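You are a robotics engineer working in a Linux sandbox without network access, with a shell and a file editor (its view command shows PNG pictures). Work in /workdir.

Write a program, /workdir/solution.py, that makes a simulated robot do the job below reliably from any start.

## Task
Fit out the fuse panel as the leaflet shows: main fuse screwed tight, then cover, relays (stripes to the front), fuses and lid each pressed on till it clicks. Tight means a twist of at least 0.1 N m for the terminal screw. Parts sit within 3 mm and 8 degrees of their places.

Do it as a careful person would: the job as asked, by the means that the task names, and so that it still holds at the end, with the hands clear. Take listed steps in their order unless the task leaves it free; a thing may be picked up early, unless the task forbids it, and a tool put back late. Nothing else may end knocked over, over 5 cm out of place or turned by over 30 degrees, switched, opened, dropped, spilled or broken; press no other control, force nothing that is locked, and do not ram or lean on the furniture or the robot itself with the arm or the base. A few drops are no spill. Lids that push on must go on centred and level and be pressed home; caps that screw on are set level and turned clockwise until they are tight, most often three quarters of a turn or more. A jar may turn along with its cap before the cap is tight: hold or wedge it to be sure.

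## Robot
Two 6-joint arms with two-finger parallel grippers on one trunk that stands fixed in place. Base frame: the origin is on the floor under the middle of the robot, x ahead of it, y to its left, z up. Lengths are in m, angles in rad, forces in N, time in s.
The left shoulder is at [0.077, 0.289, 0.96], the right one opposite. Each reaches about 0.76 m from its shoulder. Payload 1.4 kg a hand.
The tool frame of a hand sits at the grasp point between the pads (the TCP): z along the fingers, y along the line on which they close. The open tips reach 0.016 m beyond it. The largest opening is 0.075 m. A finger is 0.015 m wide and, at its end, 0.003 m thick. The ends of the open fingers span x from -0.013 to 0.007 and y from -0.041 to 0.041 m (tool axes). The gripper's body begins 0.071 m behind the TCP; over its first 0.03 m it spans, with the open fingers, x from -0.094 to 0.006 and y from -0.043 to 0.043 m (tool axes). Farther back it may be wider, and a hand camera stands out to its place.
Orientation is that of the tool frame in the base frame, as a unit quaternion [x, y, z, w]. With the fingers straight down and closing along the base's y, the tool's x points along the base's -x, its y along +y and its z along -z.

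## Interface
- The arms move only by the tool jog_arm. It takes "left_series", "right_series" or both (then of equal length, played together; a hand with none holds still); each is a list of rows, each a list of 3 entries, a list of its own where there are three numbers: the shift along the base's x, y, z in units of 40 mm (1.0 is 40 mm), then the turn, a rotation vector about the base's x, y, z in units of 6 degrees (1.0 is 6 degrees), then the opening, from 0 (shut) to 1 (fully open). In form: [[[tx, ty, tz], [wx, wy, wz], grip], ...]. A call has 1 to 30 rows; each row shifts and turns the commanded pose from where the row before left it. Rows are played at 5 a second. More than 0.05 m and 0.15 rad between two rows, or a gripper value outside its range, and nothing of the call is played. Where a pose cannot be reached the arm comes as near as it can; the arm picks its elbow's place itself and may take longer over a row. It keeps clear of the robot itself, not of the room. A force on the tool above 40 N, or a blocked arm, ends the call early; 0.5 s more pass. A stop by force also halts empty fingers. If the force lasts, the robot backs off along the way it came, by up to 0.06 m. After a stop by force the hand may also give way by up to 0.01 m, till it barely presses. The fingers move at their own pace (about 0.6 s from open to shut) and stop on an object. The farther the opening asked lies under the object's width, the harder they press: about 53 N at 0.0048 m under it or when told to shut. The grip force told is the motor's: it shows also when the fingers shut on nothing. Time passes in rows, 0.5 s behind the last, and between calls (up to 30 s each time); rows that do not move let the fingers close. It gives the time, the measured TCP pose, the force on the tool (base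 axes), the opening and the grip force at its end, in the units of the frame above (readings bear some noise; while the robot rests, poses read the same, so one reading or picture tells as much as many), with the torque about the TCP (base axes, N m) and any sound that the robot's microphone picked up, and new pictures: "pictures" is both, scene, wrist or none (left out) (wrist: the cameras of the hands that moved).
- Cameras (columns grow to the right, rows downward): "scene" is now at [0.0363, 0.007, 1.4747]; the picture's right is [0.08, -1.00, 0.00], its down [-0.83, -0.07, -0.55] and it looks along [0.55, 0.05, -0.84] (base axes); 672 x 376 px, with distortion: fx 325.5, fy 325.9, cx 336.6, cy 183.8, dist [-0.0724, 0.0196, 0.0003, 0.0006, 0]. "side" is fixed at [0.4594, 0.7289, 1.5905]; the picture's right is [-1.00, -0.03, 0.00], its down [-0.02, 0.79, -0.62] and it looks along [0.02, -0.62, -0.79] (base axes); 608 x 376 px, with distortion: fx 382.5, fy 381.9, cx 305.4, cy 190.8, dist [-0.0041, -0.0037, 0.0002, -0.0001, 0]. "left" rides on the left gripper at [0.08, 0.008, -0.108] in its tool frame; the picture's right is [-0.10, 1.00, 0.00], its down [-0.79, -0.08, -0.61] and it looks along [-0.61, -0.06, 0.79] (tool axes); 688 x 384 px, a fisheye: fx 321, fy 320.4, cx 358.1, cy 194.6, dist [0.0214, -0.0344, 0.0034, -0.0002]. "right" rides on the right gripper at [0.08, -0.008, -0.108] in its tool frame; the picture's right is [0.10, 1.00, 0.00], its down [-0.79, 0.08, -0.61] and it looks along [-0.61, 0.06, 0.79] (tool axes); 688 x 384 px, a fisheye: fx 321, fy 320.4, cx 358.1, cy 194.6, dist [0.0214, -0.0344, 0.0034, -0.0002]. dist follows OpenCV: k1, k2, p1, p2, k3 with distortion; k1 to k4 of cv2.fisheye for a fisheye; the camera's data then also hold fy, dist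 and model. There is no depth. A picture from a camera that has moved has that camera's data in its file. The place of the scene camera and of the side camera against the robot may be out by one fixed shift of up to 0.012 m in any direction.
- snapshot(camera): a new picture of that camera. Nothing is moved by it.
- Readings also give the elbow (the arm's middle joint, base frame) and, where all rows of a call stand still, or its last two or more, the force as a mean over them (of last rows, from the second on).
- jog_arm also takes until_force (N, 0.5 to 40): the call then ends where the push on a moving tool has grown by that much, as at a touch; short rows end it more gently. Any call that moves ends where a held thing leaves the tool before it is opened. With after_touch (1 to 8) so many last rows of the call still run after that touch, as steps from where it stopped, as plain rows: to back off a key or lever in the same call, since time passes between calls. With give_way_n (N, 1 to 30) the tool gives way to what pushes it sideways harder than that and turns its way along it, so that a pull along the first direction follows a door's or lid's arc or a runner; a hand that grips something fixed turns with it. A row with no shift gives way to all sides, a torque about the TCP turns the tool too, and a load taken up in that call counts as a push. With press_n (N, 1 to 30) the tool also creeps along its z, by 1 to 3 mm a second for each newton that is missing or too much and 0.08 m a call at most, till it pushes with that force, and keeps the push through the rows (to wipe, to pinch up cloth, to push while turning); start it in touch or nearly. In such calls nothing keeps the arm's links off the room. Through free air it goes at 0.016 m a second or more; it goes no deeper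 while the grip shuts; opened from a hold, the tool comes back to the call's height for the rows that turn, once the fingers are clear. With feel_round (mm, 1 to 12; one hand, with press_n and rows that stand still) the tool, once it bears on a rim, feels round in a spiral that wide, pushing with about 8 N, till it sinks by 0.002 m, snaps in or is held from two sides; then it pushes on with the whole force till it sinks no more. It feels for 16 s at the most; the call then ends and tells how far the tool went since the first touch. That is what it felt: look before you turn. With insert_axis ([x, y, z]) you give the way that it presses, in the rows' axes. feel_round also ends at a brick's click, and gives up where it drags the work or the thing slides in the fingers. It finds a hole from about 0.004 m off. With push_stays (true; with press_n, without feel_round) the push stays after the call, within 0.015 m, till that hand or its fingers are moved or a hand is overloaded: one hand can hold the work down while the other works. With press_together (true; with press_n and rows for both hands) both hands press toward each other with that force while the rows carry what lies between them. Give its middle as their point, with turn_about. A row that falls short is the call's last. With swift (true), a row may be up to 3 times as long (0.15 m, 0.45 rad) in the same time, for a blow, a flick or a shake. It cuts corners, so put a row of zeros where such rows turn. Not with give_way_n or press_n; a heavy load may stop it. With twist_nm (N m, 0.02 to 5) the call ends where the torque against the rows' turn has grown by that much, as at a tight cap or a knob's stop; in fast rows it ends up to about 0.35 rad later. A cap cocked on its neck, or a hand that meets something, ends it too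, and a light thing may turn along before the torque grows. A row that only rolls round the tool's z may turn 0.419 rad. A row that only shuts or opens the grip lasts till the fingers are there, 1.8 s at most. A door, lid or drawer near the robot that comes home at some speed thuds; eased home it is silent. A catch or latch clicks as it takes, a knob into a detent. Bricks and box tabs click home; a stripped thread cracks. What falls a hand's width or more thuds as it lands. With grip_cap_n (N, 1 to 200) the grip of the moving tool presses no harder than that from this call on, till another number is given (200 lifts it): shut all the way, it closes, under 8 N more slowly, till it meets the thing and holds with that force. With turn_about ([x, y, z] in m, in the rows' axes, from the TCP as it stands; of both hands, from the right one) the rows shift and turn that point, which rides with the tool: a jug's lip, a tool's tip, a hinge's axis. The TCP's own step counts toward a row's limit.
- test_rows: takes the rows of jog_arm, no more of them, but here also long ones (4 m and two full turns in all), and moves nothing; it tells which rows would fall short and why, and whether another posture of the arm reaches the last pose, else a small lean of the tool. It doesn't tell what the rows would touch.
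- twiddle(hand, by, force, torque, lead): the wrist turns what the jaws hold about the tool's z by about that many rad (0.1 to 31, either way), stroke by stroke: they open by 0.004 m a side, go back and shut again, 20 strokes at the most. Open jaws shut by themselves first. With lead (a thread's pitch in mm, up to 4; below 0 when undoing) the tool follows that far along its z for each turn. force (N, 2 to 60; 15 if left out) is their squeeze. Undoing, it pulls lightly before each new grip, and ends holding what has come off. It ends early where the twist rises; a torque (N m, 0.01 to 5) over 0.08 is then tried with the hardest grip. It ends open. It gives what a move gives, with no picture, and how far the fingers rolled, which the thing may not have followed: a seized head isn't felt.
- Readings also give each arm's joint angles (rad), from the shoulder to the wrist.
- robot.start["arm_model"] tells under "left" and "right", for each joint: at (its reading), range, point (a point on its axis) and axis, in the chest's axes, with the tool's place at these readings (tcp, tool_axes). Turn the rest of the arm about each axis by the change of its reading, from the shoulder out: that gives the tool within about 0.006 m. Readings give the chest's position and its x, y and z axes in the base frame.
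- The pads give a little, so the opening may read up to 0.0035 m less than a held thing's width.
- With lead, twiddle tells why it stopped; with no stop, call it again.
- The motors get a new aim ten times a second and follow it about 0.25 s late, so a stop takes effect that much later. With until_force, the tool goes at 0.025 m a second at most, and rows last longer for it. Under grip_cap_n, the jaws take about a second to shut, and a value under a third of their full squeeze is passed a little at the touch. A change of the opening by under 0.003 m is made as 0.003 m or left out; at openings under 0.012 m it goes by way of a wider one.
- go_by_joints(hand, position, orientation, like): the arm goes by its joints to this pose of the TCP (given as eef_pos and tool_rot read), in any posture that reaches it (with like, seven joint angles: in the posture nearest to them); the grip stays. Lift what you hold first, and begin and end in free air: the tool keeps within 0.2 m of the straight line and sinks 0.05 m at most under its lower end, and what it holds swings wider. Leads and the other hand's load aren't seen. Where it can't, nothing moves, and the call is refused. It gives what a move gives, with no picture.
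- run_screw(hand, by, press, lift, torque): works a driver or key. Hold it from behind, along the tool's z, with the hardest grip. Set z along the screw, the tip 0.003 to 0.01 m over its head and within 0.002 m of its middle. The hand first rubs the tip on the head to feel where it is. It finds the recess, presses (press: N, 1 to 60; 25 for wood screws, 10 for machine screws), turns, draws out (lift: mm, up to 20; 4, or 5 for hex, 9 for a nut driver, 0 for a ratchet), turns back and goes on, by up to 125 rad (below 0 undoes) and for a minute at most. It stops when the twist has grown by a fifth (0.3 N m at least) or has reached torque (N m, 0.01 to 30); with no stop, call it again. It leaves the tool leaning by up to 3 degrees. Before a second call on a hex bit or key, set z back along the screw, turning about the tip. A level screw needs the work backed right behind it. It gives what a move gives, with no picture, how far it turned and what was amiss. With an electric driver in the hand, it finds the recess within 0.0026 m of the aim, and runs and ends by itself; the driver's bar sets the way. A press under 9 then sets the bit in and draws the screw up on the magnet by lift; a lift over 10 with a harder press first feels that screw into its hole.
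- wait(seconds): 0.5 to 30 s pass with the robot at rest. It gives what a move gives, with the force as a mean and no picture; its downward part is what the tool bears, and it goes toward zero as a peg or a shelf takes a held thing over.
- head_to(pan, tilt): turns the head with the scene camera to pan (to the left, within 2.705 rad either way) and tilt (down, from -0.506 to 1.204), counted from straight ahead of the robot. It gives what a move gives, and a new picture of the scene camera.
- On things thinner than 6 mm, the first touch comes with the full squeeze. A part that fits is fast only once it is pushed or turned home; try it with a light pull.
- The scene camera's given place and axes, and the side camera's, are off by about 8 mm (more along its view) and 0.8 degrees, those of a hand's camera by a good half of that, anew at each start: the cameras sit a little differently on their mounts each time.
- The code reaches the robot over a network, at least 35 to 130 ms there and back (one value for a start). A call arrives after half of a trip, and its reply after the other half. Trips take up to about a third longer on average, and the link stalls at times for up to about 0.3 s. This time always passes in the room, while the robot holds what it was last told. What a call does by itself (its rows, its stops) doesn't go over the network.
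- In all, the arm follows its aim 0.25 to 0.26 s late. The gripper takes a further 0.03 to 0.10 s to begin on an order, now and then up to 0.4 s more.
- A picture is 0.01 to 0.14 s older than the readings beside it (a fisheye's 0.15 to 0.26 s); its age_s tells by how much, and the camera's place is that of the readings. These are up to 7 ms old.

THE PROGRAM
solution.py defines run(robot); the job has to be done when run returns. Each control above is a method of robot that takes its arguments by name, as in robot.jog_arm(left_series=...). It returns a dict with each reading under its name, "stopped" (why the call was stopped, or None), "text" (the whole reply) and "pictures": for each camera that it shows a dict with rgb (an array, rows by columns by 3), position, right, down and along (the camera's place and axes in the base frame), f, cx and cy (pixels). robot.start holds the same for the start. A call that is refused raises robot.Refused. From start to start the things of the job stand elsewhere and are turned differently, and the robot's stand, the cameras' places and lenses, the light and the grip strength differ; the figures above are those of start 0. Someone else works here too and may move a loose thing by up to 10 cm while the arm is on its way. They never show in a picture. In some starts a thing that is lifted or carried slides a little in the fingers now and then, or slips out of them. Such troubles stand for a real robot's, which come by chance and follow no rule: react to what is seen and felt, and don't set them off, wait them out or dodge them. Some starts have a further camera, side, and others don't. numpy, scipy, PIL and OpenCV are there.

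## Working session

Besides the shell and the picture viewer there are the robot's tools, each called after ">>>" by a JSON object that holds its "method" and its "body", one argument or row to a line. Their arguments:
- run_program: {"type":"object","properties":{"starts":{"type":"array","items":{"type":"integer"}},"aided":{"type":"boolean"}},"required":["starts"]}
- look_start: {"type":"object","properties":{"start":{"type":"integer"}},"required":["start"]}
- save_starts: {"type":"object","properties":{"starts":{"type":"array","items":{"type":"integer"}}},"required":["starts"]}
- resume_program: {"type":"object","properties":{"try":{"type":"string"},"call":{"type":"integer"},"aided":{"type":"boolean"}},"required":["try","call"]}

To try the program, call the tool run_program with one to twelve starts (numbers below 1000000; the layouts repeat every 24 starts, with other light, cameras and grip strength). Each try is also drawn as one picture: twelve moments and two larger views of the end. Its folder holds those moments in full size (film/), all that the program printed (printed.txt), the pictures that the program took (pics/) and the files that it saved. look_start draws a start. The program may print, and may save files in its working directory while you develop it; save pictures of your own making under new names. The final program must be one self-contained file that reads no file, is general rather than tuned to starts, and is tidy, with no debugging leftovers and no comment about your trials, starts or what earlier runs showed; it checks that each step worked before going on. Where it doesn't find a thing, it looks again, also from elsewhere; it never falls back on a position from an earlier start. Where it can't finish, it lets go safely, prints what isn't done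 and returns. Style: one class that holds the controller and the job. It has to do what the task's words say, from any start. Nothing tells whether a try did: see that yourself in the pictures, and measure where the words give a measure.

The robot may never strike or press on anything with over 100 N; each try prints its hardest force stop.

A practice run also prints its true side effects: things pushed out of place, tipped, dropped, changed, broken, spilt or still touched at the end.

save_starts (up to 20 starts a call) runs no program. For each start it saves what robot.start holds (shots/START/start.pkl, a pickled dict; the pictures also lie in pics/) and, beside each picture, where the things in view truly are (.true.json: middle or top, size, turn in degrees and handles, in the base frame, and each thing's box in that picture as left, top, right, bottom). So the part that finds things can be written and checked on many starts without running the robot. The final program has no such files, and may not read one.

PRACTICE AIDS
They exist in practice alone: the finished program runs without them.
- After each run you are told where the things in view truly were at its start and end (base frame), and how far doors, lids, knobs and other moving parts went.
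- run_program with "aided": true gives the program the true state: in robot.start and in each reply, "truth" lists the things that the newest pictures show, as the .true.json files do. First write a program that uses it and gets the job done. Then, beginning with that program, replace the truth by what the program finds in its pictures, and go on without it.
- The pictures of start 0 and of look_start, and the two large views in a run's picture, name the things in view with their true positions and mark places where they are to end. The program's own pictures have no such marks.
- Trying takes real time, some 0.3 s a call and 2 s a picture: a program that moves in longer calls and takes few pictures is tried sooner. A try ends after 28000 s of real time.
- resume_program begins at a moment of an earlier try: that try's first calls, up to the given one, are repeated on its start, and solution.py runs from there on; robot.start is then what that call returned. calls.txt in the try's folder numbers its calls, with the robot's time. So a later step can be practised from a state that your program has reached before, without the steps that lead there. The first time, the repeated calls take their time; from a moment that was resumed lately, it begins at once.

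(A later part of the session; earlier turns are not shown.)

```bash
cd /workdir; cat dev/core.py
```

```text
import contextlib
import itertools
from functools import partial
from types import SimpleNamespace

import cv2
import numpy as np
from scipy.optimize import linear_sum_assignment
from scipy.spatial import ConvexHull
from scipy.spatial.transform import Rotation

MM = 1e-3
DEG = np.pi / 180
TABLE = 0.740
SIDE = {"right": 1, "left": -1}


# ---------------------------------------------------------------- rigid motions
def turn(vector):
    return cv2.Rodrigues(np.asarray(vector, float))[0]


def frame(position=(0, 0, 0), rotation=None):
    pose = np.eye(4)
    pose[:3, 3] = position
    if rotation is not None:
        pose[:3, :3] = rotation
    return pose


def flat(x=0.0, y=0.0, z=0.0, yaw=0.0):
    return frame((x, y, z), turn((0, 0, yaw)))


def inverse(pose):
    return frame(-pose[:3, :3].T @ pose[:3, 3], pose[:3, :3].T)


def carry(pose, points):
    return np.asarray(points, float) @ pose[:3, :3].T + pose[:3, 3]


def yaw_of(pose):
    return np.arctan2(pose[1, 0] - pose[0, 1], pose[0, 0] + pose[1, 1])


def wrap(angle, period=2 * np.pi):
    return (angle + period / 2) % period - period / 2


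def nudged(pose, step):
    """The pose shifted by step[:3] and turned about its own origin by step[3:], in base axes."""
    return frame(pose[:3, 3] + step[:3], turn(step[3:]) @ pose[:3, :3])


def gap(start, end):
    """The step that nudges start into end."""
    rotation = Rotation.from_matrix(end[:3, :3] @ start[:3, :3].T).as_rotvec()
    return np.r_[end[:3, 3] - start[:3, 3], rotation]


def lever(origin, point):
    """Turns a nudge about origin into the same motion as a nudge about point."""
    matrix = np.eye(6)
    matrix[:3, 3:] = np.cross(np.eye(3), point - origin).T
    return matrix


def spread(shift, angle, axes=np.eye(3)):
    """The covariance of a nudge, from its sizes in mm and degrees along the given axes."""
    both = np.kron(np.eye(2), axes)
    return both @ np.diag(np.r_[np.ones(3) * shift * MM, np.ones(3) * angle * DEG] ** 2) @ both.T


def raised(pose, height):
    return flat(z=height) @ pose


def leaning(position, yaw=0.0, tilt=0.0):
    """A tool pose with a level closing line whose fingers lean by tilt toward the heading yaw."""
    return frame(position, turn((0, 0, yaw)) @ turn((0, np.pi - tilt, 0)))


# ---------------------------------------------------------------- the arm
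UPPER_ARM, FOREARM, FOREARM_BEND, WRIST = 0.264, 0.25224, 0.2402, 0.0739
SHOULDER_OUT, TCP_IN_WRIST = 0.02, np.array([0.0442, 0.0, 0.1664])
JOINT_LOW = np.array([-2.5, -1.5, 0.42, -1.45, 0.1, -2.0])
JOINT_HIGH = np.array([2.9, 2.0, 3.0, 1.45, 3.04, 2.0])
STIFFNESS = np.array([300.0, 330.0, 300.0, 22.0, 18.0, 18.0])


def arm_base(hand):
    return np.array([0.06, -0.3 * SIDE[hand], 0.96])


def arm_chain(hand, q):
    """The tool pose, and a point and the axis of each of the six joints."""
    side = SIDE[hand]
    swing = turn((0, 0, side * q[0]))
    pitches = np.array([q[1], q[1] + q[2] - FOREARM_BEND, q[1] + q[2] + q[3]])
    links = np.c_[np.sin(pitches), np.zeros(3), np.cos(pitches)] * [[UPPER_ARM], [FOREARM], [WRIST]]
    points = np.cumsum(np.vstack([(0, 0, 0), (SHOULDER_OUT, 0, 0), links, (0, 0, 0)]), axis=0)
    points = points @ swing.T + arm_base(hand)
    wrist = swing @ turn((0, pitches[2], 0))
    tool = wrist @ turn((side * (q[4] - np.pi / 2), 0, 0)) @ turn((0, 0, side * q[5]))
    axes = np.array([(0, 0, side), *[swing[:, 1]] * 3, side * wrist[:, 0], side * tool[:, 2]])
    return frame(points[5] + tool @ TCP_IN_WRIST, tool), points, axes


def arm_joints(hand, pose):
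    """The joint angles for a tool pose. Beyond the arm's reach the elbow's angle falls under its limit."""
    side = SIDE[hand]
    wrist = pose[:3, 3] - pose[:3, :3] @ TCP_IN_WRIST - arm_base(hand)
    swing = np.arctan2(wrist[1], wrist[0])
    tool = turn((0, 0, -swing)) @ pose[:3, :3]
    pitch = np.arctan2(tool[0, 2], tool[2, 2]) % (2 * np.pi)
    out = np.hypot(wrist[0], wrist[1]) - SHOULDER_OUT - WRIST * np.sin(pitch)
    up = wrist[2] - WRIST * np.cos(pitch)
    cosine = (out ** 2 + up ** 2 - UPPER_ARM ** 2 - FOREARM ** 2) / (2 * UPPER_ARM * FOREARM)
    bend = np.arccos(np.clip(cosine, -1, 1)) - max(cosine - 1, 0)
    shoulder = np.arctan2(out, up) - np.arctan2(FOREARM * np.sin(bend), UPPER_ARM + FOREARM * np.cos(bend))
    elbow = bend + FOREARM_BEND
    return np.array([side * swing, shoulder, elbow, pitch - shoulder - elbow,
                     np.pi / 2 - side * np.arcsin(np.clip(tool[1, 2], -1, 1)),
                     side * np.arctan2(tool[1, 0], tool[1, 1])])


def joint_margin(hand, pose):
    """How far, in rad, the joint that is nearest to its limit is from it."""
    q = arm_joints(hand, pose)
    return min((q - JOINT_LOW).min(), (JOINT_HIGH - q).min())


def pushing(hand, read, point, force):
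    """The aim at which the soft arm, held at the pose read, pushes on point (in the tool's axes) with force."""
    q = arm_joints(hand, read)
    pose, points, axes = arm_chain(hand, q)
    torques = (axes * np.cross(carry(pose, point) - points, force)).sum(1)
    return arm_chain(hand, q + torques / STIFFNESS)[0] @ inverse(pose) @ read


def gravity_torques(pose, points, axes):
    centres = np.array([(points[1] + points[2]) / 2, (points[2] + points[3]) / 2, (points[3] + points[4]) / 2,
                        points[4], points[5] + 0.07 * pose[:3, 2]])
    masses = np.triu(np.tile([1.4, 1.0, 0.45, 0.4, 0.7], (6, 1)), -1)
    levers = masses @ centres - masses.sum(1)[:, None] * points
    return 9.81 * (levers[:, 0] * axes[:, 1] - levers[:, 1] * axes[:, 0])


# What may be amiss between an arm's readings and its true pose: the shift and turn of its foot,
# the zero of each joint, and the sag of each joint per N m.
ARM_DOUBT = np.r_[[15 * MM] * 3, 0.3 * DEG, 0.3 * DEG, 1.0 * DEG,
                  np.array([1.0, 1.0, 1.0, 2.5, 2.0, 1.5]) * DEG, 1e-6, 0.001, 0.002, 0.008, 0.02, 1e-6]
ARM_GUESS = np.r_[np.zeros(12), 0, 0.0005, 0.0005, 0.008, 0.02, 0]


def true_tool(hand, read, errors):
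    q = arm_joints(hand, read)
    pose, points, axes = arm_chain(hand, q)
    bent = arm_chain(hand, q + errors[6:12] + errors[12:18] * gravity_torques(pose, points, axes))[0]
    foot = frame(arm_base(hand))
    return nudged(foot, errors[:6]) @ inverse(foot) @ bent @ inverse(pose) @ read


# ---------------------------------------------------------------- cameras
def make_view(picture):
    axes = np.array([picture["right"], picture["down"], picture["along"]], float).T
    left, _, right = np.linalg.svd(axes)
    return SimpleNamespace(rgb=picture["rgb"].astype(np.float32), pose=frame(picture["position"], left @ right),
                           focal=np.array([picture["f"], picture["fy"]]), dist=np.array(picture["dist"], float),
                           centre=np.array([picture["cx"], picture["cy"]]), fisheye=picture["model"] == "fisheye",
                           blockers=[])


def project(view, points):
    local = (points - view.pose[:3, 3]) @ view.pose[:3, :3]
    k = view.dist
    radius = np.hypot(local[..., 0], local[..., 1]) + 1e-12
    if view.fisheye:
        angle = np.minimum(np.arctan2(radius, local[..., 2]), 1.5)
        square = angle ** 2
        scale = angle * (1 + square * (k[0] + square * (k[1] + square * (k[2] + square * k[3])))) / radius
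    else:
        tangent = np.minimum(radius / np.maximum(local[..., 2], 1e-6), 2.0)
        square = tangent ** 2
        scale = tangent * (1 + square * (k[0] + square * (k[1] + square * k[4]))) / radius
    return local[..., :2] * scale[..., None] * view.focal + view.centre


def in_picture(view, pixels, border=4):
    size = np.array(view.rgb.shape[1::-1])
    inside = np.all((pixels > border) & (pixels < size - 1 - border), axis=-1)
    if view.fisheye:
        inside &= np.linalg.norm((pixels - view.centre) / view.focal, axis=-1) < 0.98
    return inside


def sample(image, pixels):
    pixels = pixels.astype(np.float32)
    return cv2.remap(image, pixels[..., 0], pixels[..., 1], cv2.INTER_LINEAR, borderMode=cv2.BORDER_REPLICATE)


# ---------------------------------------------------------------- models made of boxes
def box(x, y, z):
    """Corner to corner, from ranges in mm; a single number is a width about zero."""
    return np.array([(-v / 2, v / 2) if np.isscalar(v) else v for v in (x, y, z)], float).T * MM


def solid(pose, corners):
    """A box as the planes [normal, offset] that bound it."""
    normals = np.vstack([-pose[:3, :3].T, pose[:3, :3].T])
    return np.c_[normals, np.r_[-corners[0], corners[1]] + normals @ pose[:3, 3]]


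def hidden(eye, points, solids, slack=0.6 * MM):
    """Which points lie behind one of the convex solids, seen from eye."""
    rays = points - eye
    end = 1 - slack / np.linalg.norm(rays, axis=1)
    covered = np.zeros(len(points), bool)
    for planes in solids:
        speed = rays @ planes[:, :3].T
        when = (planes[:, 3] - planes[:, :3] @ eye) / np.where(np.abs(speed) < 1e-12, 1e-12, speed)
        enter = np.where(speed < 0, when, 0).max(1)
        leave = np.where(speed >= 0, when, np.inf).min(1)
        covered |= (enter < leave) & (enter < end)
    return covered


def line_marks(start, end, inward=(0, 0, 0), step=2 * MM, trim=0.8 * MM):
    """Rows of [point, tangent, direction to the darker side or zeros] along an edge."""
    length = np.linalg.norm(end - start)
    tangent = (end - start) / length
    count = int(np.clip((length - 2 * trim) / step, 1, 24))
    along = trim + (np.arange(count) + 0.5) / count * (length - 2 * trim)
    return np.c_[start + along[:, None] * tangent, np.tile(np.r_[tangent, inward], (count, 1))]


def box_marks(corners, foot=True):
    marks = []
    for axis in range(3):
        for first in (0, 1):
            for second in (0, 1):
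                start = corners[0].copy()
                start[(axis + 1) % 3] = corners[first, (axis + 1) % 3]
                start[(axis + 2) % 3] = corners[second, (axis + 2) % 3]
                end = start.copy()
                end[axis] = corners[1, axis]
                if foot or end[2] > corners[0, 2]:
                    marks.append(line_marks(start, end))
    return np.vstack(marks)


def patch_marks(corners, dark=1):
    """The rim of a level rectangle that is darker (or, with -1, lighter) than what is round it."""
    (x0, y0, _), (x1, y1, z) = corners
    rim = np.array([(x0, y0, z), (x1, y0, z), (x1, y1, z), (x0, y1, z)])
    inward = dark * np.array([(0, 1, 0), (-1, 0, 0), (0, -1, 0), (1, 0, 0)])
    return np.vstack([line_marks(rim[i], rim[(i + 1) % 4], inward[i], trim=0.5 * MM) for i in range(4)])


def ring_marks(x, y, z, radius, dark=1, count=12):
    angles = np.arange(count) * 2 * np.pi / count
    out = np.c_[np.cos(angles), np.sin(angles), np.zeros(count)]
    return np.c_[(np.array([x, y, z]) + radius * out) * MM, np.cross((0, 0, 1), out), -dark * out]


def painted(colour, corners, counts=(4, 2, 2), weight=1.0, inset=1.2 * MM):
    """Spots (colour, point, weight) spread through a box."""
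    inset = np.minimum(inset, (corners[1] - corners[0]) / 2)
    lines = [np.linspace(high, low, n) for low, high, n in zip(corners[0] + inset, corners[1] - inset, counts)]
    points = np.stack(np.meshgrid(*lines), axis=-1).reshape(-1, 3)
    return [(colour, point, weight / len(points)) for point in points]


ROUND = 90


def round_marks(profile, power):
    """Marks all over a body whose section is a rounded square; profile holds rows of height and width in mm."""
    heights = np.arange(profile[0][0], profile[-1][0], 1.5)
    angles = np.arange(ROUND) * 2 * np.pi / ROUND
    section = np.c_[np.cos(angles), np.sin(angles)]
    section /= np.linalg.norm(section, power, axis=1)[:, None]
    across = np.interp(heights, *np.transpose(profile))[:, None, None] / 2 * section
    points = np.dstack([across, np.repeat(heights[:, None], len(angles), 1)]) * MM
    up, around = np.gradient(points, axis=0), np.roll(points, -1, 1) - np.roll(points, 1, 1)
    return np.dstack([points, *(v / np.linalg.norm(v, axis=2)[..., None] for v in (up, np.cross(up, around), around))])


def model(boxes=(), marks=(), plain=(), spots=(), shell=(), contour=np.zeros((0, 9))):
    """Boxes whose edges show, further marks, boxes that only hide things, spots of colour,
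    boxes that only fill space, and marks that show only where they lie on the outline."""
    rows = [box_marks(corners) for corners in boxes] + list(marks)
    return SimpleNamespace(marks=np.vstack(rows + [np.zeros((0, 9))]), contour=contour, spots=list(spots),
                           boxes=[(np.eye(4), corners) for corners in (*boxes, *plain)],
                           bulk=[(np.eye(4), corners) for corners in (*boxes, *plain, *shell)])


def joined(*placed):
    """One model from (pose, model) pairs."""
    whole = model(spots=[(colour, carry(pose, point), weight) for pose, part in placed for colour, point, weight in part.spots])
    for pose, part in placed:
        for key in ("marks", "contour"):
            rows = (getattr(part, key).reshape(-1, 3) @ pose[:3, :3].T).reshape(-1, 9) + np.r_[pose[:3, 3], np.zeros(6)]
            setattr(whole, key, np.vstack([getattr(whole, key), rows]))
        for key in ("boxes", "bulk"):
            getattr(whole, key).extend((pose @ inner, corners) for inner, corners in getattr(part, key))
    return whole


def solids_of(part, pose, shrink=0.0):
    return [solid(pose @ inner, corners + [[shrink], [-shrink]]) for inner, corners in part.boxes]


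def visible_marks(view, part, pose, blockers=()):
    rings = part.contour.reshape(-1, ROUND, 9)
    facing = ((rings[..., :3] - carry(inverse(pose), view.pose[:3, 3])) * rings[..., 6:]).sum(2) > 0
    marks = np.vstack([part.marks, rings[facing != np.roll(facing, 1, 1)] * np.repeat([1, 1, 0], 3)])
    points = carry(pose, marks[:, :3])
    shown = in_picture(view, project(view, points))
    solids = solids_of(part, pose, 0.1 * MM) + list(view.blockers) + list(blockers)
    shown[shown] = ~hidden(view.pose[:3, 3], points[shown], solids)
    return marks[shown]


def edge_profiles(view, marks, pose, reach):
    """Across each mark: how plainly it should show, its normal in the picture, and how much like an edge each half pixel is."""
    points = carry(pose, marks[:, :3])
    pixels = project(view, points)
    along = project(view, points + 1e-4 * marks[:, 3:6] @ pose[:3, :3].T) - pixels
    along /= np.linalg.norm(along, axis=1)[:, None] + 1e-12
    normals = along[:, ::-1] * [1, -1]
    darker = ((project(view, points + MM * marks[:, 6:] @ pose[:3, :3].T) - pixels) * normals).sum(1)
    offsets = np.arange(-2 * reach - 2, 2 * reach + 3) / 2
    line = pixels[:, None] + offsets[:, None] * normals[:, None]
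    colours = sum(sample(view.rgb, line + shift * along[:, None]) for shift in (-1.2, 0, 1.2)) / 3
    change = (colours[:, 4:] - colours[:, :-4]) / (0.5 * (colours[:, 4:] + colours[:, :-4]).mean(2)[..., None] + 25)
    strength = np.where(darker[:, None] == 0, np.sqrt((change ** 2).mean(2)),
                        np.maximum(-np.sign(darker)[:, None] * change.mean(2), 0))
    return np.where(darker == 0, 1, np.minimum(darker ** 2, 1)), normals, offsets[2:-2], strength


def pixel_slopes(view, marks, pose, normals):
    """How each mark moves along its normal with each of the six components of a nudge."""
    points = carry(pose, marks[:, :3])
    pixels = project(view, points)
    slopes = np.stack([((project(view, points + 1e-5 * axis) - pixels) * normals).sum(1) / 1e-5
                       for axis in np.eye(3)], axis=1)
    return np.c_[slopes, np.cross(points - pose[:3, 3], slopes)]


NARROW, WIDE = (5, 4, 3, 2, 2), (12, 9, 6, 4, 3, 2, 2)


def fit_edges(view, part, prior, doubt, blockers=(), start=None, reaches=NARROW):
    """The pose near prior (doubt: its 6 x 6 covariance) at which the model's edges lie on the picture's."""
    pose = prior if start is None else start
    stiffness = np.linalg.inv(doubt)
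    result = SimpleNamespace(pose=pose, match=0.0, count=0, information=np.zeros((6, 6)))
    for reach in reaches:
        marks = visible_marks(view, part, pose, blockers)
        if len(marks) < 6:
            return result
        plain, normals, offsets, strength = edge_profiles(view, marks, pose, reach)
        peaks = (strength[:, 1:-1] >= strength[:, :-2]) & (strength[:, 1:-1] > strength[:, 2:])
        liking = peaks * np.sqrt(strength[:, 1:-1]) * np.exp(-0.5 * (offsets[1:-1] / (0.8 * reach)) ** 2)
        best, rows = liking.argmax(1) + 1, np.arange(len(marks))
        before, top, after = (strength[rows, best + k] for k in (-1, 0, 1))
        found = offsets[best] + 0.25 * (before - after) / np.minimum(before - 2 * top + after, -1e-9)
        trust = peaks.any(1) * np.clip((top - 0.03) / 0.12, 0, 1)
        slopes = pixel_slopes(view, marks, pose, normals)
        step, off_prior = np.zeros(6), gap(pose, prior)
        for width in (reach, reach / 2, reach / 4, reach / 4):
            weights = trust / (1 + ((found - slopes @ step) / width) ** 2) ** 2
            information = slopes.T @ (slopes * weights[:, None])
            step = np.linalg.solve(information + stiffness, slopes.T @ (weights * found) + stiffness @ off_prior)
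        pose = nudged(pose, step)
        agree = (trust > 0.15) & (np.abs(found - slopes @ step) < 0.8)
        result = SimpleNamespace(pose=pose, match=agree @ plain / (plain.sum() + 1e-9), count=int(agree.sum()), information=information)
    return result


# ---------------------------------------------------------------- finding things by colour
# Hue and its width in degrees, then the ranges of saturation and brightness, all against the table's colour.
COLOURS = {
    "red": (31, 13, 0.35, 9, 0.15, 9), "orange": (57, 11, 0.45, 9, 0.2, 9), "yellow": (80, 12, 0.25, 9, 0.2, 9),
    "green": (148, 35, 0.2, 9, 0.1, 9), "blue": (-102, 20, 0.25, 9, 0.15, 9), "purple": (-52, 28, 0.18, 9, 0.15, 9),
    "brown": (42, 20, 0.09, 0.7, 0.1, 0.85), "wood": (59, 22, 0.08, 0.42, 0.45, 9),
    "white": (-105, 60, 0.035, 0.22, 0.9, 9), "grey": (-105, 35, 0.07, 0.28, 0.75, 9),
    "slate": (-105, 45, 0.05, 0.3, 0.12, 0.72), "dark": (0, 1e4, -1, 0.45, 0.01, 0.66),
    "tint": (-120, 80, 0.008, 0.075, 0.6, 1.15), "table": (0, 1e4, -1, 0.04, 0.75, 1.35),
}


def table_colour(view):
    grid = np.stack(np.meshgrid(np.arange(0.3, 0.9, 0.01), np.arange(-0.55, 0.55, 0.01), TABLE), axis=-1)[:, :, 0]
    pixels = project(view, grid)
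    colours = sample(view.rgb, pixels)[in_picture(view, pixels)] + 1
    green, blue = colours[:, 1] / colours[:, 0], colours[:, 2] / colours[:, 0]
    beige = (colours[:, 0] > 70) & (green > 0.83) & (green < 1.06) & (blue / green > 0.72) & (blue / green < 0.93)
    return np.median(colours[beige], axis=0) if beige.sum() > 20 else np.array([165.0, 152.0, 127.0])


def likeness(view, colour, rgb=None):
    """How well, from 0 to 1, each pixel of the picture (or each of the given colours) has the named colour."""
    ratio = ((view.rgb if rgb is None else rgb) + 2) / table_colour(view).astype(np.float32)
    red, green, blue = np.moveaxis(ratio, -1, 0) / ratio.sum(-1)
    across, up = 1.5 * (red - green), 0.866 * (red + green - 2 * blue)
    hue, width, low, high, dim, bright = COLOURS[colour]
    strength, light = np.hypot(across, up), ratio.max(-1)
    inside = np.minimum.reduce([(strength - low) / (0.4 * abs(low)), (high - strength) / (0.4 * high),
                                (light - dim) / (0.3 * dim), (bright - light) / (0.3 * bright)])
    return np.clip(inside + 0.5, 0, 1) * np.exp(-(wrap(np.arctan2(up, across) / DEG - hue, 360) / width) ** 4)


def search(view, part, around, span, yaws, cell):
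    """The level pose within span of around at which the part's spots meet their colours best, and how well."""
    radius = int(max(np.hypot(*point[:2]) for _, point, _ in part.spots) / cell) + 1
    steps = (np.ones(2) * span / cell).astype(int)
    xs, ys = (around[k, 3] + cell * np.arange(-n - radius, n + radius + 1) for k, n in enumerate(steps))
    spots = [(colour, round(point[2] + around[2, 3], 3), point, weight) for colour, point, weight in part.spots]
    images = {colour: likeness(view, colour).astype(np.float32) for colour in {spot[0] for spot in spots}}
    maps = {}
    for height in {spot[1] for spot in spots}:
        grid = np.stack(np.meshgrid(xs, ys, height, indexing="ij"), axis=-1)[:, :, 0]
        pixels = project(view, grid)
        seen = in_picture(view, pixels) & (sample(view.shade, pixels) < 0.5)
        for colour in {spot[0] for spot in spots if spot[1] == height}:
            maps[colour, height] = np.where(seen, sample(images[colour], pixels), np.float32(0.3))
    best, pose = -1.0, around
    for yaw in yaws:
        score, rotation = np.zeros(2 * steps + 1, np.float32), turn((0, 0, yaw))
        for colour, height, point, weight in spots:
            i, j = radius + np.round(rotation[:2] @ point / cell).astype(int)
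            score += np.float32(weight) * maps[colour, height][i:i + score.shape[0], j:j + score.shape[1]]
        score = cv2.GaussianBlur(score, (0, 0), 0.8)
        if score.max() > best:
            i, j = np.unravel_index(score.argmax(), score.shape)
            best, pose = score.max(), flat(xs[radius + i], ys[radius + j], around[2, 3], yaw)
    return pose, best / sum(spot[3] for spot in spots)


# ---------------------------------------------------------------- the hand
FULL_OPENING = 75 * MM
FINGER_PROFILE = [(16, -6, 2.7), (-11, -33, 7.4), (-45, -67, 21.5), (-60, -82, 25.0)]  # z, far x, thickness


def finger_corners(opening, side, levels):
    return np.array([(x, side * (opening / MM / 2 + y), z) for z, far, thick in levels
                     for x in (6, far) for y in (0, thick)]) * MM


def finger_model(opening):
    """The outline of the fingers as the hand's camera sees it."""
    marks = []
    for side in (1, -1):
        tip, knee, shoulder, inner, heel, back = (
            np.array([x, side * (opening / MM / 2 + y), z]) * MM for x, y, z in
            ((6, 2.64, 16), (6, 7.35, -10.95), (6, 21.5, -45), (6, 0, 16), (-6, 0, 16), (-46, 1.75, -30)))
        marks += [line_marks(tip, knee, (0, -side, 0), 1.5 * MM, 1.5 * MM),
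                  line_marks(knee, shoulder, (0, -side, 0), trim=1.5 * MM),
                  line_marks(heel, back, (0, side, 0), trim=2 * MM),
                  line_marks(inner, heel, (0, side, 0), 1.5 * MM, 1.5 * MM),
                  line_marks(inner, tip, (0, 0, -1), 0.6 * MM, 0.5 * MM)]
    return model(marks=marks)


def hand_hulls(opening):
    """The corners of the convex pieces that make up the fingers and the gripper's body."""
    fingers = [finger_corners(opening, side, FINGER_PROFILE[k:k + 2]) for side in (1, -1) for k in range(3)]
    return fingers + [np.array([(x, y, z) for x in (-94, 10) for y in (-62, 62) for z in (-101, -57)]) * MM]


def hull_solid(points, grown=0.0):
    planes = np.unique(ConvexHull(points).equations.round(6), axis=0)
    return np.c_[planes[:, :3], grown - planes[:, 3]]


def hand_points(opening):
    """Points all over the fingers, the gripper, the wrist and the camera, and the room that each of them wants."""
    points = []
    for z in (17.3, 15, 12, 9, 6, 2, -3, -11, -22, -34, -45, -60):
        far, thick = (np.interp(-z, [-row[0] for row in FINGER_PROFILE], [row[k] for row in FINGER_PROFILE]) for k in (1, 2))
        points += [(x, side * (opening / MM / 2 + y), z) for side in (1, -1) for x in np.linspace(far, 6, 6)
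                   for y in (0, thick)]
    points += [(x, y, z) for x in np.linspace(-94, 10, 5) for y in np.linspace(-62, 62, 6) for z in (-60, -100)]
    points += [(-44 + 46 * np.cos(a), 46 * np.sin(a), z) for a in np.arange(8) * np.pi / 4 for z in (-135, -170, -205)]
    points += [(x, y, z) for x, z in ((102, -122), (94, -111), (86, -100), (68, -112), (88, -134)) for y in (-18, 0, 18)]
    points += [(x, 0, -120) for x in (20, 35, 50, 65)]
    points = np.array(points) * MM
    return points, np.clip((-points[:, 2] - 10 * MM) * 0.08, 0, 7 * MM)


def box_points(part):
    return np.array([carry(inner, point) for inner, corners in part.bulk
                     for _, point, _ in painted(None, corners, np.ceil((corners[1] - corners[0]) / 0.02).astype(int) + 1, inset=0)])


def distances(points, boxes):
    """How far each point is from the table and the nearest of the (pose, corners) boxes; below zero inside."""
    poses, corners = (np.array(column) for column in zip(*boxes))
    local = np.einsum("bpi,bij->bpj", points - poses[:, None, :3, 3], poses[:, :3, :3])
    outside = np.maximum(corners[:, None, 0] - local, local - corners[:, None, 1])
    away = np.linalg.norm(np.maximum(outside, 0), axis=2) + np.minimum(outside.max(2), 0)
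    return np.minimum(away.min(0), points[:, 2] - TABLE)


def straight(start, end, step=0.03, angle=0.12):
    change = gap(start, end)
    count = int(max(np.linalg.norm(change[:3]) / step, np.linalg.norm(change[3:]) / angle)) + 1
    return [nudged(start, change * k / count) for k in range(1, count + 1)]


def within_limits(hand, pose):
    return np.clip(arm_joints(hand, pose), JOINT_LOW + 0.03, JOINT_HIGH - 0.03)


def swept(hand, start, end):
    """The poses, a row apart, on the way along which all joints turn evenly."""
    first, last = within_limits(hand, start), within_limits(hand, end)
    for count in range(1, 200):
        poses = [arm_chain(hand, first + (last - first) * k / count)[0] for k in range(count + 1)]
        steps = np.array([gap(a, b) for a, b in zip(poses, poses[1:])])
        if np.linalg.norm(steps[:, :3], axis=1).max() < 0.036 and np.linalg.norm(steps[:, 3:], axis=1).max() < 0.125:
            return poses[1:]
```

```bash
cd /workdir; cat dev/hook.py; cat brief.sh tight.sh last.sh; cat tmp/crop.py tmp/off.py tmp/dry.py; ls runs | tail -5
```

```text
import sys, os, pickle, time, traceback
from viz import *
from job import kind
np.set_printoptions(linewidth=220,suppress=True,precision=2,floatmode='fixed')
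class Spy:
    def __init__(s,robot,owner): s._r=robot; s.start=robot.start; s.Refused=robot.Refused; s.n=0; s.owner=owner
    def __getattr__(s,k):
        f=getattr(s._r,k)
        def g(**kw):
            r=f(**kw)
            if k!='test_rows': s.n+=1
            s.owner.called(k,kw,r); return r
        return g
def fmt(w):
    if isinstance(w,(float,np.floating)): return f'{w:.2f}' if abs(w)>=0.1 or w==0 else f'{w:.4f}'
    return str(w)
class Debug:
    verbose=True
    def begin(s,robot):
        s.robot=Spy(robot,s); s.views=0; s.truth={}; s.tag=''; s.t0=time.time()
    def note(s,*w):
        with open('dbg.txt','a') as f: print(f'[{s.robot.n}]',*[fmt(x) for x in w],file=f)
    def called(s,k,kw,r):
        extra=[l for l in r['text'].split('\n') if not l.startswith(('left_','right_','chest','head','t:','truth')) and 'joints allow' not in l and l.strip()]
        if extra or r.get('stopped'): s.note('   <<',k,r.get('t'),r.get('stopped') or '',' | '.join(extra)[:400])
        for t in r.get('truth') or []: s.truth[(t['name'],)]=t
        s.last_truth=r.get('truth') or getattr(s,'last_truth',[])
        with open('replies.pkl','ab') as f: pickle.dump((s.robot.n,k,kw,{a:b for a,b in r.items() if a!='pictures'}),f)
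    def wrist_view(s,hand):
        v=super().wrist_view(hand); v.n=s.robot.n
        os.makedirs('v',exist_ok=True)
        pic=dict(s.now['pictures'][hand]); 
        pickle.dump((hand,dict(s.now,pictures={hand:pic}),s.state()),open(f'v/{v.n:04d}.pkl','wb'))
        return v
    def shown(s,view,part,pose,blockers=()):
        if not hasattr(view,'im'): view.im=up(view,2,1.15)
        if len(part.marks): draw(view.im,view,part,pose,2,blockers=blockers)
        os.makedirs('v',exist_ok=True)
        cv2.imwrite(f'v/{getattr(view,"n",s.robot.n):04d}.jpg',(view.im[::-1,::-1] if view.fisheye else view.im)[:,:,::-1],[1,88])
    def state(s):
        d={k:v for k,v in s.__dict__.items() if k not in('robot','now','things','t0')}
        d['things']={k:{a:b for a,b in t.__dict__.items() if a!='model'} for k,t in s.things.items()}
        return d
    def restore(s,d):
        d=dict(d); T=d.pop('things'); s.__dict__.update(d)
        for k,t in T.items():
            if k=='screwdriver': k='stand'; t=dict(t,name=k)
            s.things[k].__dict__.update(t)
    def checkpoint(s,name):
        pickle.dump((s.robot.n,s.state()),open(f'ck_{name}.pkl','wb')); s.note('CHECKPOINT',name,'call',s.robot.n,'t',s.now['t'],'real',time.time()-s.t0)
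    def resume(s,run,name):
        n,d=pickle.load(open(f'/workdir/runs/{run}/ck_{name}.pkl','rb')); d.pop('truth',None); s.restore(d); s.robot.n=n
    def tell(s,*names):
        for t in s.last_truth:
            if any(n in t['name'] for n in names): s.note('   truth',t['name'],t['centre'],'yaw',t['yaw'],'tilt',t['tilt'],t['foot_top_z'])
    def force(s,hand,label=''):
        r=s.now; T=inverse(s.pose('panel'))@s.tool(hand)
        s.note(label,'t',r['t'],'tip',carry(T,[0,0,0.016])*1e3,'F',np.array(r.get(hand+'_mean force',r[hand+'_contact_force'])),'M',np.array(r[hand+'_ft_torque']),'open',r[hand+'_opening']*1e3,r[hand+'_finger_force'])
    def screw_truth(s): return [(t['yaw'],t['foot_top_z'][1]) for t in s.last_truth if 'terminal screw' in t['name'] and t['centre'][2]>0.775]
    def held_truth(s,hand):
        th=s.held(hand); P=s.pose(th.name); c=carry(P,[0,0,(kind(th.name).top+kind(th.name).foot)/2]); w=th.name.split()[0]
        T=[t for t in s.last_truth if w in t['name'] and (w!='fuse' or t['name'].endswith(' fuse'))]
        if not T: return ''
        t=min(T,key=lambda t:np.linalg.norm(t['centre']-c)); return ('truth-est',np.array(t['centre'])*1e3-c*1e3,'tilt',t['tilt'],'est',round(np.arccos(min(P[2,2],1))/DEG,1))
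#!/bin/bash
# brief.sh [run-glob] : short form of dbg.txt
d=$(ls -d /workdir/runs/${1:-}* | tail -1); echo $d
grep -E "=====|TROUBLE|FAILED|MOVED|SLID|peck|pick|<<|Error|File|strokes|turned" $d/dbg.txt | cut -c1-${2:-170}
#!/bin/bash
d=$(ls -d /workdir/runs/${1:-}* | tail -1); python3 - $d <<'P'
import sys,re
out=[];prev=None
for l in open(sys.argv[1]+'/dbg.txt'):
    if re.search(r'=====.*(tight|driver)|TROUBLE|SLID|FELT|Error|File|strokes|lifted|\] twist',l): out.append('\n'+l.strip()[:150]+'\n')
    m=re.search(r'hover (\d+) \[(.*?)\] tilt \S+ (.*)',l)
    if m:
        T=eval(m[3]); e=[float(x) for x in m[2].split()]
        if prev and len(prev)==len(T): d=max(((a[0]-b[0]+5)%360-5 for a,b in zip(prev,T))); 
        else: d=0
        prev=T; out.append(f'{d:.0f}°' + ('!' if max(map(abs,e))>2 else '')+' ')
    m=re.search(r'\] rise (\S+)',l)
    if m: out.append(f'r{float(m[1]):.1f} ')
    m=re.search(r'turned (\S+) twist (\S+) (\S+)',l)
    if m: out.append(f'h{float(m[3]):.1f}| ')
print(''.join(out).replace('\n\n','\n'))
P
#!/bin/bash
d=$(ls -d /workdir/runs/* | tail -1); echo $d; cat $d/dbg.txt
import sys,cv2,numpy as np,glob
# usage: crop.py run n1 n2 ... [--box x0,y0,x1,y1] [--cols k] [--k zoom]
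a=sys.argv[1:]; opt={'--box':'400,130,960,560','--cols':'2','--k':'1'}
for k in list(opt):
    if k in a: i=a.index(k); opt[k]=a[i+1]; del a[i:i+2]
run=glob.glob(f'/workdir/runs/{a[0]}*')[0]; x0,y0,x1,y1=map(int,opt['--box'].split(',')); c=int(opt['--cols']); k=float(opt['--k'])
ims=[]
for n in a[1:]:
    im=cv2.imread(f'{run}/v/{int(n):04d}.jpg')[y0:y1,x0:x1].copy(); im=cv2.resize(im,None,fx=k,fy=k,interpolation=cv2.INTER_AREA if k<1 else cv2.INTER_CUBIC); cv2.putText(im,n,(4,16),0,0.5,(0,255,255),1,cv2.LINE_AA); ims.append(im)
while len(ims)%c: ims.append(ims[0]*0)
cv2.imwrite('/workdir/tmp/a.png',np.vstack([np.hstack(ims[i:i+c]) for i in range(0,len(ims),c)]))
import sys,glob; sys.path.insert(0,'/workdir/dev')
from job import *
from hook import *
import types
class X(Debug,Job):
    def note(s,*w):
        if s.verbose: print(*[fmt(x) for x in w])
    def shown(s,*a,**k): pass
def load(run,n,cls=X):
    d=glob.glob(f'/workdir/runs/{run}*')[0]
    hand,now,state=pickle.load(open(f'{d}/v/{n:04d}.pkl','rb'))
    s=cls(types.SimpleNamespace(start=now)); s.restore(state); s.now=now
    s.play=lambda *a,**k: None
    v=super(Debug,s).wrist_view(hand)
    return s,v
from off import *
import sys,time
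L=pickle.load(open('layouts.pkl','rb'))
def mean_pose(T,word,z,dyaw=90,off=(0,0)):
    t=[t for t in T if word(t['name'])]
    return t
def setup(n):
    st=pickle.load(open(f'../shots/{n}/start.pkl','rb')); s=X(SimpleNamespace(start=st)); s.verbose=False
    s.errors={h:np.zeros(18) for h in SIDE}; s.learnt=set(SIDE)
    T=L[n]['truth']; at=L[n]['at']
    def one(name): return next((t for t in T if t['name']==name),None)
    fs=np.mean([t['centre'][:2] for t in T if t['name'].endswith(' fuse') and t['name']!='main fuse'],0)-at['fuse rack'][:2,3]
    rs=np.mean([t['centre'][:2] for t in T if t['name'].endswith('relay')],0)-at['relay rack'][:2,3]
    ms=np.array(one('main fuse')['centre'][:2])-at['tray'][:2,3]
    for k,a in at.items():
        o={'fuse rack':fs,'relay rack':rs,'lid':fs,'screwdriver':rs}.get(k,(fs+rs+ms)/3)
        s.things['stand' if k=='screwdriver' else k].at=flat(*o)@a
    miss=[]
    for name,key in (('cover','terminal cover'),('lid','fuse panel lid'),('stand','stubby screwdriver'),('tray','main fuse')):
        t=one(key)
        if t: s.things[name].at=flat(*t['centre'][:2],TABLE,wrap((t['yaw']+90+(16.7 if name=='stand' else 0))*DEG,np.pi))
    if n==18: s.things['panel'].at=flat(0.51,0.02,PLATE); s.things['leaflet'].at=flat(0.73,0,TABLE); s.things['stand'].at=flat(0.45,-0.38,TABLE)
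    if n==21: s.things['panel'].at=flat(0.465,-0.02,PLATE); s.things['leaflet'].at=flat(0.70,0,TABLE)
    if n in (15,21,23): s.things['lid'].at=flat(s.things['panel'].at[0,3]+0.09,s.things['panel'].at[1,3]+0.34,TABLE)
    if n in (14,15): s.things['leaflet'].at=flat(0.235)@s.things['panel'].at@flat(z=-0.03)
    for t in s.things.values(): t.found=True
    return s,miss
def topview(s,hands=(),k=0.55):
    im=np.full((int(700*k),int(1200*k),3),235,np.uint8)
    def px(P): P=np.atleast_2d(P); return np.round(np.c_[(0.6-P[:,1])*1000*k,(0.95-P[:,0])*1000*k]).astype(np.int32)
    for h in SIDE:
        for r in (0.5,0.6,0.7): cv2.circle(im,tuple(px(arm_base(h))[0].tolist()),int(r*1000*k),(200,200,200),1)
    for pose,c in s.obstacles():
        cv2.polylines(im,[cv2.convexHull(px(carry(pose,np.array(np.meshgrid(*c.T)).reshape(3,-1).T)))],True,(0,0,0),1)
    for T,o,col in hands:
        for p in px(carry(T,hand_points(o)[0])): cv2.circle(im,tuple(p.tolist()),1,col,-1)
    return im
if __name__=='__main__':
  for n in map(int,sys.argv[1:]) if len(sys.argv)>1 else range(24):
    s,miss=setup(n); out=[]; t0=time.time()
    def fetch(name,seats):
        seats=[s.pose('panel')@x for x in seats]; p=s.plan(name,s.pose(name),seats); tag=''
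        if not p:
            q=s.plan_stopover(name,seats)
            if q: s.attach(name,q.holder,q.seat); p=s.plan(name,s.pose(name),seats); tag=f'*[{q.tilt/DEG:.0f},{q.skew/DEG:.0f},m{q.margin:.2f},{q.seat[0,3]:.2f},{q.seat[1,3]:.2f}]'
        out.append(f'{name[0]}{tag}{p.hand[0].upper()}{p.tilt/DEG:.0f}' if p else f'!!{name}({len(list(s.grasps(name,s.pose(name))))})')
        s.attach(name,'panel',p.seat if p else seats[0]); s.things[name].fast=True
    s.click_in=fetch
    fetch("main fuse", [flat(0, -113 * MM, 14.3 * MM, yaw) for yaw in (0, np.pi)])
    for k,post in enumerate(POSTS): fetch(f'screw {k}',[raised(post, THREAD) @ flat(yaw=yaw * DEG) for yaw in range(0, 360, 15)])
    s.things['stand'].found=True
    s.pick=lambda name,p: setattr(s.things['driver'],'lost',True) or out.append(f'D{p.hand[0].upper()}{p.tilt/DEG:.0f}:'+'/'.join(f'{np.ptp(s.stroke_room(p.hand,inverse(p.grasp),post))/DEG:.0f}' for post in POSTS))
    try: s.fetch_driver()
    except Trouble as e:
        if not s.things['driver'].lost: out.append('!!driver')
    for k,(label,f) in enumerate(s.steps()):
        if k>=8: f()
    print(n,' '.join(out),miss,f'{time.time()-t0:.0f}s',flush=True)
041_start38
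042_start43
043_start43
044_start43
045_start43
```

```bash
cd /workdir; ./brief.sh 045 150 | tail -90; ls runs/045_start43/v/*.jpg | wc -l; ls runs/045_start43/v/*.jpg | sed 's/.*\///' | tr '\n' ' '
```

```text
/workdir/runs/045_start43
[38] ===== 2 starting screw 0 98.80 cpu 0.65
[38] pick screw 0 right tilt 55.00 heading -8.83 margin 0.47
[46] peck [0.00 0.00] [0.00 0.00] [0.82 0.84 1.06] ('truth-est', array([26.14, -1.47,  1.72]), 'tilt', 3, 'est', np.float64(0.2))
[50] ===== 3 starting screw 1 118.90 cpu 3.48
[50] pick screw 1 right tilt 45.00 heading 6.26 margin 0.50
[58] peck [0.00 0.00] [0.00 0.00] [-1.41 -0.71  0.09] ('truth-est', array([27.66, -1.02,  1.77]), 'tilt', 0, 'est', np.float64(0.4))
[62] ===== 4 tightening screw 0 138.70 cpu 5.66
[64] pick driver right tilt 55.00 heading 35.52 margin 0.73
[70] strokes 104.00 from 73.01
[84] turned 98.00 twist 0.0328 -1.59
[89] SLID [-0.91 -4.27  1.56] [-2.30  0.61 -0.05]
[93] turned 98.00 twist 0.0482 9.98
[96] turned 98.00 twist 0.0298 3.84
[104] SLID [-1.17 -5.54  2.03] [-3.59  1.00 -0.06]
[108] turned 98.00 twist 0.0557 -3.58
[109] ===== 5 tightening screw 1 252.30 cpu 31.22
[109] strokes 128.00 from 75.13
[119] turned 98.00 twist 0.0058 -3.78
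[121] turned 98.00 twist 0.0456 -3.60
[123] turned 98.00 twist -0.0116 -4.44
[125] turned 98.00 twist -0.0239 -3.86
[126] ===== 7 putting the screwdriver back 295.90 cpu 35.91
[132] peck [0.00 0.00] [0.00 0.00] [ 3.81  0.37 27.13] ('truth-est', array([24.92,  3.99,  2.16]), 'tilt', 83, 'est', np.float64(0.6))
[133] TROUBLE putting the screwdriver back the driver sticks in the stand
[141] peck [0.00 0.00] [0.00 0.00] [ 2.02 -0.72 31.88] 
[142] peck [0.00 0.00] [-1.00  0.50] [ 1.65  0.50 31.80] ('truth-est', array([25.56,  2.75,  4.05]), 'tilt', 83, 'est', np.float64(0.4))
[143] peck [0.00 0.00] [-2.00  0.15] [ 0.97  0.93 31.99] ('truth-est', array([26.26,  2.56,  4.23]), 'tilt', 83, 'est', np.float64(0.5))
[145] peck [0.00 0.00] [-2.68 -0.50] [-4.63 -1.34 34.01] ('truth-est', array([26.09,  2.27,  4.00]), 'tilt', 83, 'est', np.float64(0.4))
[147] peck [0.00 0.00] [-1.68  0.44] [ 0.63  1.51 31.94] ('truth-est', array([25.68,  1.95,  4.58]), 'tilt', 84, 'est', np.float64(0.8))
[148] peck [0.00 0.00] [-2.12 -0.56] [ 0.75 -0.52 31.72] ('truth-est', array([25.72,  1.34,  4.59]), 'tilt', 83, 'est', np.float64(0.7))
[151] peck [0.00 0.00] [0.00 0.00] [ 1.83 -1.41 31.65] ('truth-est', array([26.00,  1.40,  4.67]), 'tilt', 83, 'est', np.float64(0.3))
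[152] peck [0.00 0.00] [-1.00  0.99] [ 0.24  0.67 31.85] ('truth-est', array([25.81,  1.50,  4.12]), 'tilt', 83, 'est', np.float64(0.3))
[153] peck [-0.25 -0.25] [-1.17  0.52] [ 1.22  0.33 31.67] ('truth-est', array([26.30,  2.50,  4.39]), 'tilt', 83, 'est', np.float64(0.2))
[154] peck [-0.25 -0.25] [-2.17  0.11] [ 0.44 -0.52 31.82] ('truth-est', array([25.47,  1.87,  4.71]), 'tilt', 83, 'est', np.float64(0.2))
[155] peck [-0.25  0.00] [-2.65  0.30] [-0.53  1.21 31.89] ('truth-est', array([26.01,  2.55,  4.57]), 'tilt', 83, 'est', np.float64(0.2))
[157] peck [-0.25  0.00] [-2.45 -0.54] [-0.27 -1.20 31.72] ('truth-est', array([25.95,  2.42,  4.23]), 'tilt', 82, 'est', np.float64(0.4))
[160] peck [-0.25  0.00] [0.00 0.00] [ 1.85 -1.38 31.75] ('truth-est', array([25.77,  1.61,  4.26]), 'tilt', 83, 'est', np.float64(0.2))
[161] peck [-0.25  0.00] [-1.00  0.97] [ 1.11  0.90 31.72] ('truth-est', array([25.50,  1.70,  4.44]), 'tilt', 83, 'est', np.float64(0.3))
[162] peck [-0.25  0.00] [-1.95  0.34] [ 0.23  0.72 31.80] ('truth-est', array([25.39,  2.09,  4.56]), 'tilt', 83, 'est', np.float64(0.5))
[163] peck [-0.25  0.00] [-2.29 -0.16] [-1.05 -1.30 31.94] ('truth-est', array([25.87,  1.52,  4.18]), 'tilt', 83, 'est', np.float64(0.1))
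[164] peck [-0.25  0.00] [-1.72  0.75] [ 1.60 -0.05 31.72] ('truth-est', array([25.86,  2.13,  4.42]), 'tilt', 83, 'est', np.float64(0.2))
[165] peck [-0.25  0.00] [-2.72  0.78] [-0.41  0.39 31.87] ('truth-est', array([25.52,  2.04,  4.60]), 'tilt', 83, 'est', np.float64(0.5))
[166] TROUBLE putting the screwdriver back the driver does not go into its place
[174] SLID [ 2.98  2.98 -1.24] [ 1.63 -1.70 -0.07]
[175] peck [0.00 0.00] [0.00 0.00] [ 3.07  0.12 28.57] ('truth-est', array([26.35,  3.74,  3.82]), 'tilt', 83, 'est', np.float64(1.0))
[180] ===== 8 the cover 404.90 cpu 50.49
[181] pick cover right tilt 50.00 heading -15.93 margin 0.53
[189] peck [0.00 0.00] [0.00 0.00] [ 0.61 -0.74 11.45] ('truth-est', array([25.19, -1.13,  0.04]), 'tilt', 0, 'est', np.float64(0.3))
[192]    << jog_arm 428.60  heard: snap
[195] ===== 9 a blue relay 431.80 cpu 53.37
[196] pick relay 01 right tilt 15.00 heading -14.68 margin 0.81
[204] peck [0.00 0.00] [0.00 0.00] [-0.06 -1.05 11.03] ('truth-est', array([26.05,  3.34,  1.96]), 'tilt', 0, 'est', np.float64(0.3))
[205] peck [0.00 0.00] [0.04 0.73] [1.23 0.13 8.70] ('truth-est', array([25.92,  4.47,  0.60]), 'tilt', 1, 'est', np.float64(0.2))
[206]    << jog_arm 455.90 stopped in row 5 (right hand): the force on the tool changed by as much as was asked; the commanded pose now lies on the ro
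[206] TROUBLE a blue relay the relay 01 sticks in the relay rack
[207] TROUBLE a blue relay the right arm has no free way to its goal
[213] peck [0.00 0.00] [0.00 0.00] [ 0.64 -1.11  4.93] ('truth-est', array([25.67,  3.26, -0.31]), 'tilt', 0, 'est', np.float64(0.2))
[218] pick relay 01 right tilt 15.00 heading -15.17 margin 0.80
[226] peck [0.00 0.00] [0.00 0.00] [ 1.33 -0.57  8.74] ('truth-est', array([25.95,  3.73,  0.65]), 'tilt', 1, 'est', np.float64(0.1))
[227] TROUBLE a blue relay the relay 01 sticks in the relay rack
[228] TROUBLE a blue relay the right arm has no free way to its goal
[229] TROUBLE a blue relay the right arm has no free way to its goal
[229] FAILED (9, 'a blue relay')
  File "solution.py", line 28, in run
  File "/workdir/dev/job.py", line 698, in run
  File "solution.py", line 23, in attempt
    if not ok: s.note('FAILED',label); s.tell(''); raise SystemError('failed')
SystemError: failed
112
0039.jpg 0040.jpg 0044.jpg 0045.jpg 0046.jpg 0050.jpg 0051.jpg 0052.jpg 0056.jpg 0057.jpg 0058.jpg 0062.jpg 0063.jpg 0064.jpg 0065.jpg 0066.jpg 0067.jpg 0071.jpg 0072.jpg 0073.jpg 0074.jpg 0075.jpg 0076.jpg 0078.jpg 0079.jpg 0081.jpg 0082.jpg 0085.jpg 0086.jpg 0087.jpg 0089.jpg 0090.jpg 0094.jpg 0095.jpg 0097.jpg 0098.jpg 0099.jpg 0101.jpg 0102.jpg 0104.jpg 0105.jpg 0110.jpg 0111.jpg 0112.jpg 0113.jpg 0114.jpg 0115.jpg 0116.jpg 0118.jpg 0120.jpg 0122.jpg 0124.jpg 0127.jpg 0128.jpg 0130.jpg 0131.jpg 0132.jpg 0135.jpg 0136.jpg 0138.jpg 0139.jpg 0140.jpg 0141.jpg 0142.jpg 0143.jpg 0144.jpg 0145.jpg 0146.jpg 0147.jpg 0148.jpg 0150.jpg 0151.jpg 0152.jpg 0153.jpg 0154.jpg 0155.jpg 0156.jpg 0157.jpg 0159.jpg 0160.jpg 0161.jpg 0162.jpg 0163.jpg 0164.jpg 0165.jpg 0169.jpg 0170.jpg 0171.jpg 0173.jpg 0174.jpg 0175.jpg 0181.jpg 0182.jpg 0183.jpg 0187.jpg 0188.jpg 0189.jpg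 0196.jpg 0197.jpg 0198.jpg 0202.jpg 0203.jpg 0204.jpg 0205.jpg 0211.jpg 0212.jpg 0213.jpg 0219.jpg 0220.jpg 0224.jpg 0225.jpg 0226.jpg 
```

View /workdir/start0/pics/000_scene.png

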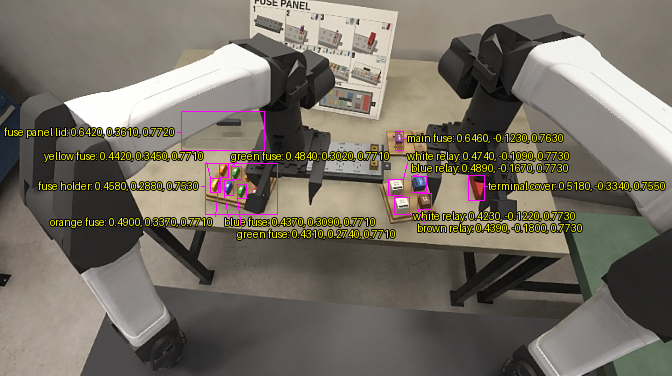

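```bash
cd /workdir; python3 tmp/crop.py 045 197 202 203 205 211 213 --box 350,130,1000,620 --cols 2 --k 1 && echo ok
```

```text
ok
```

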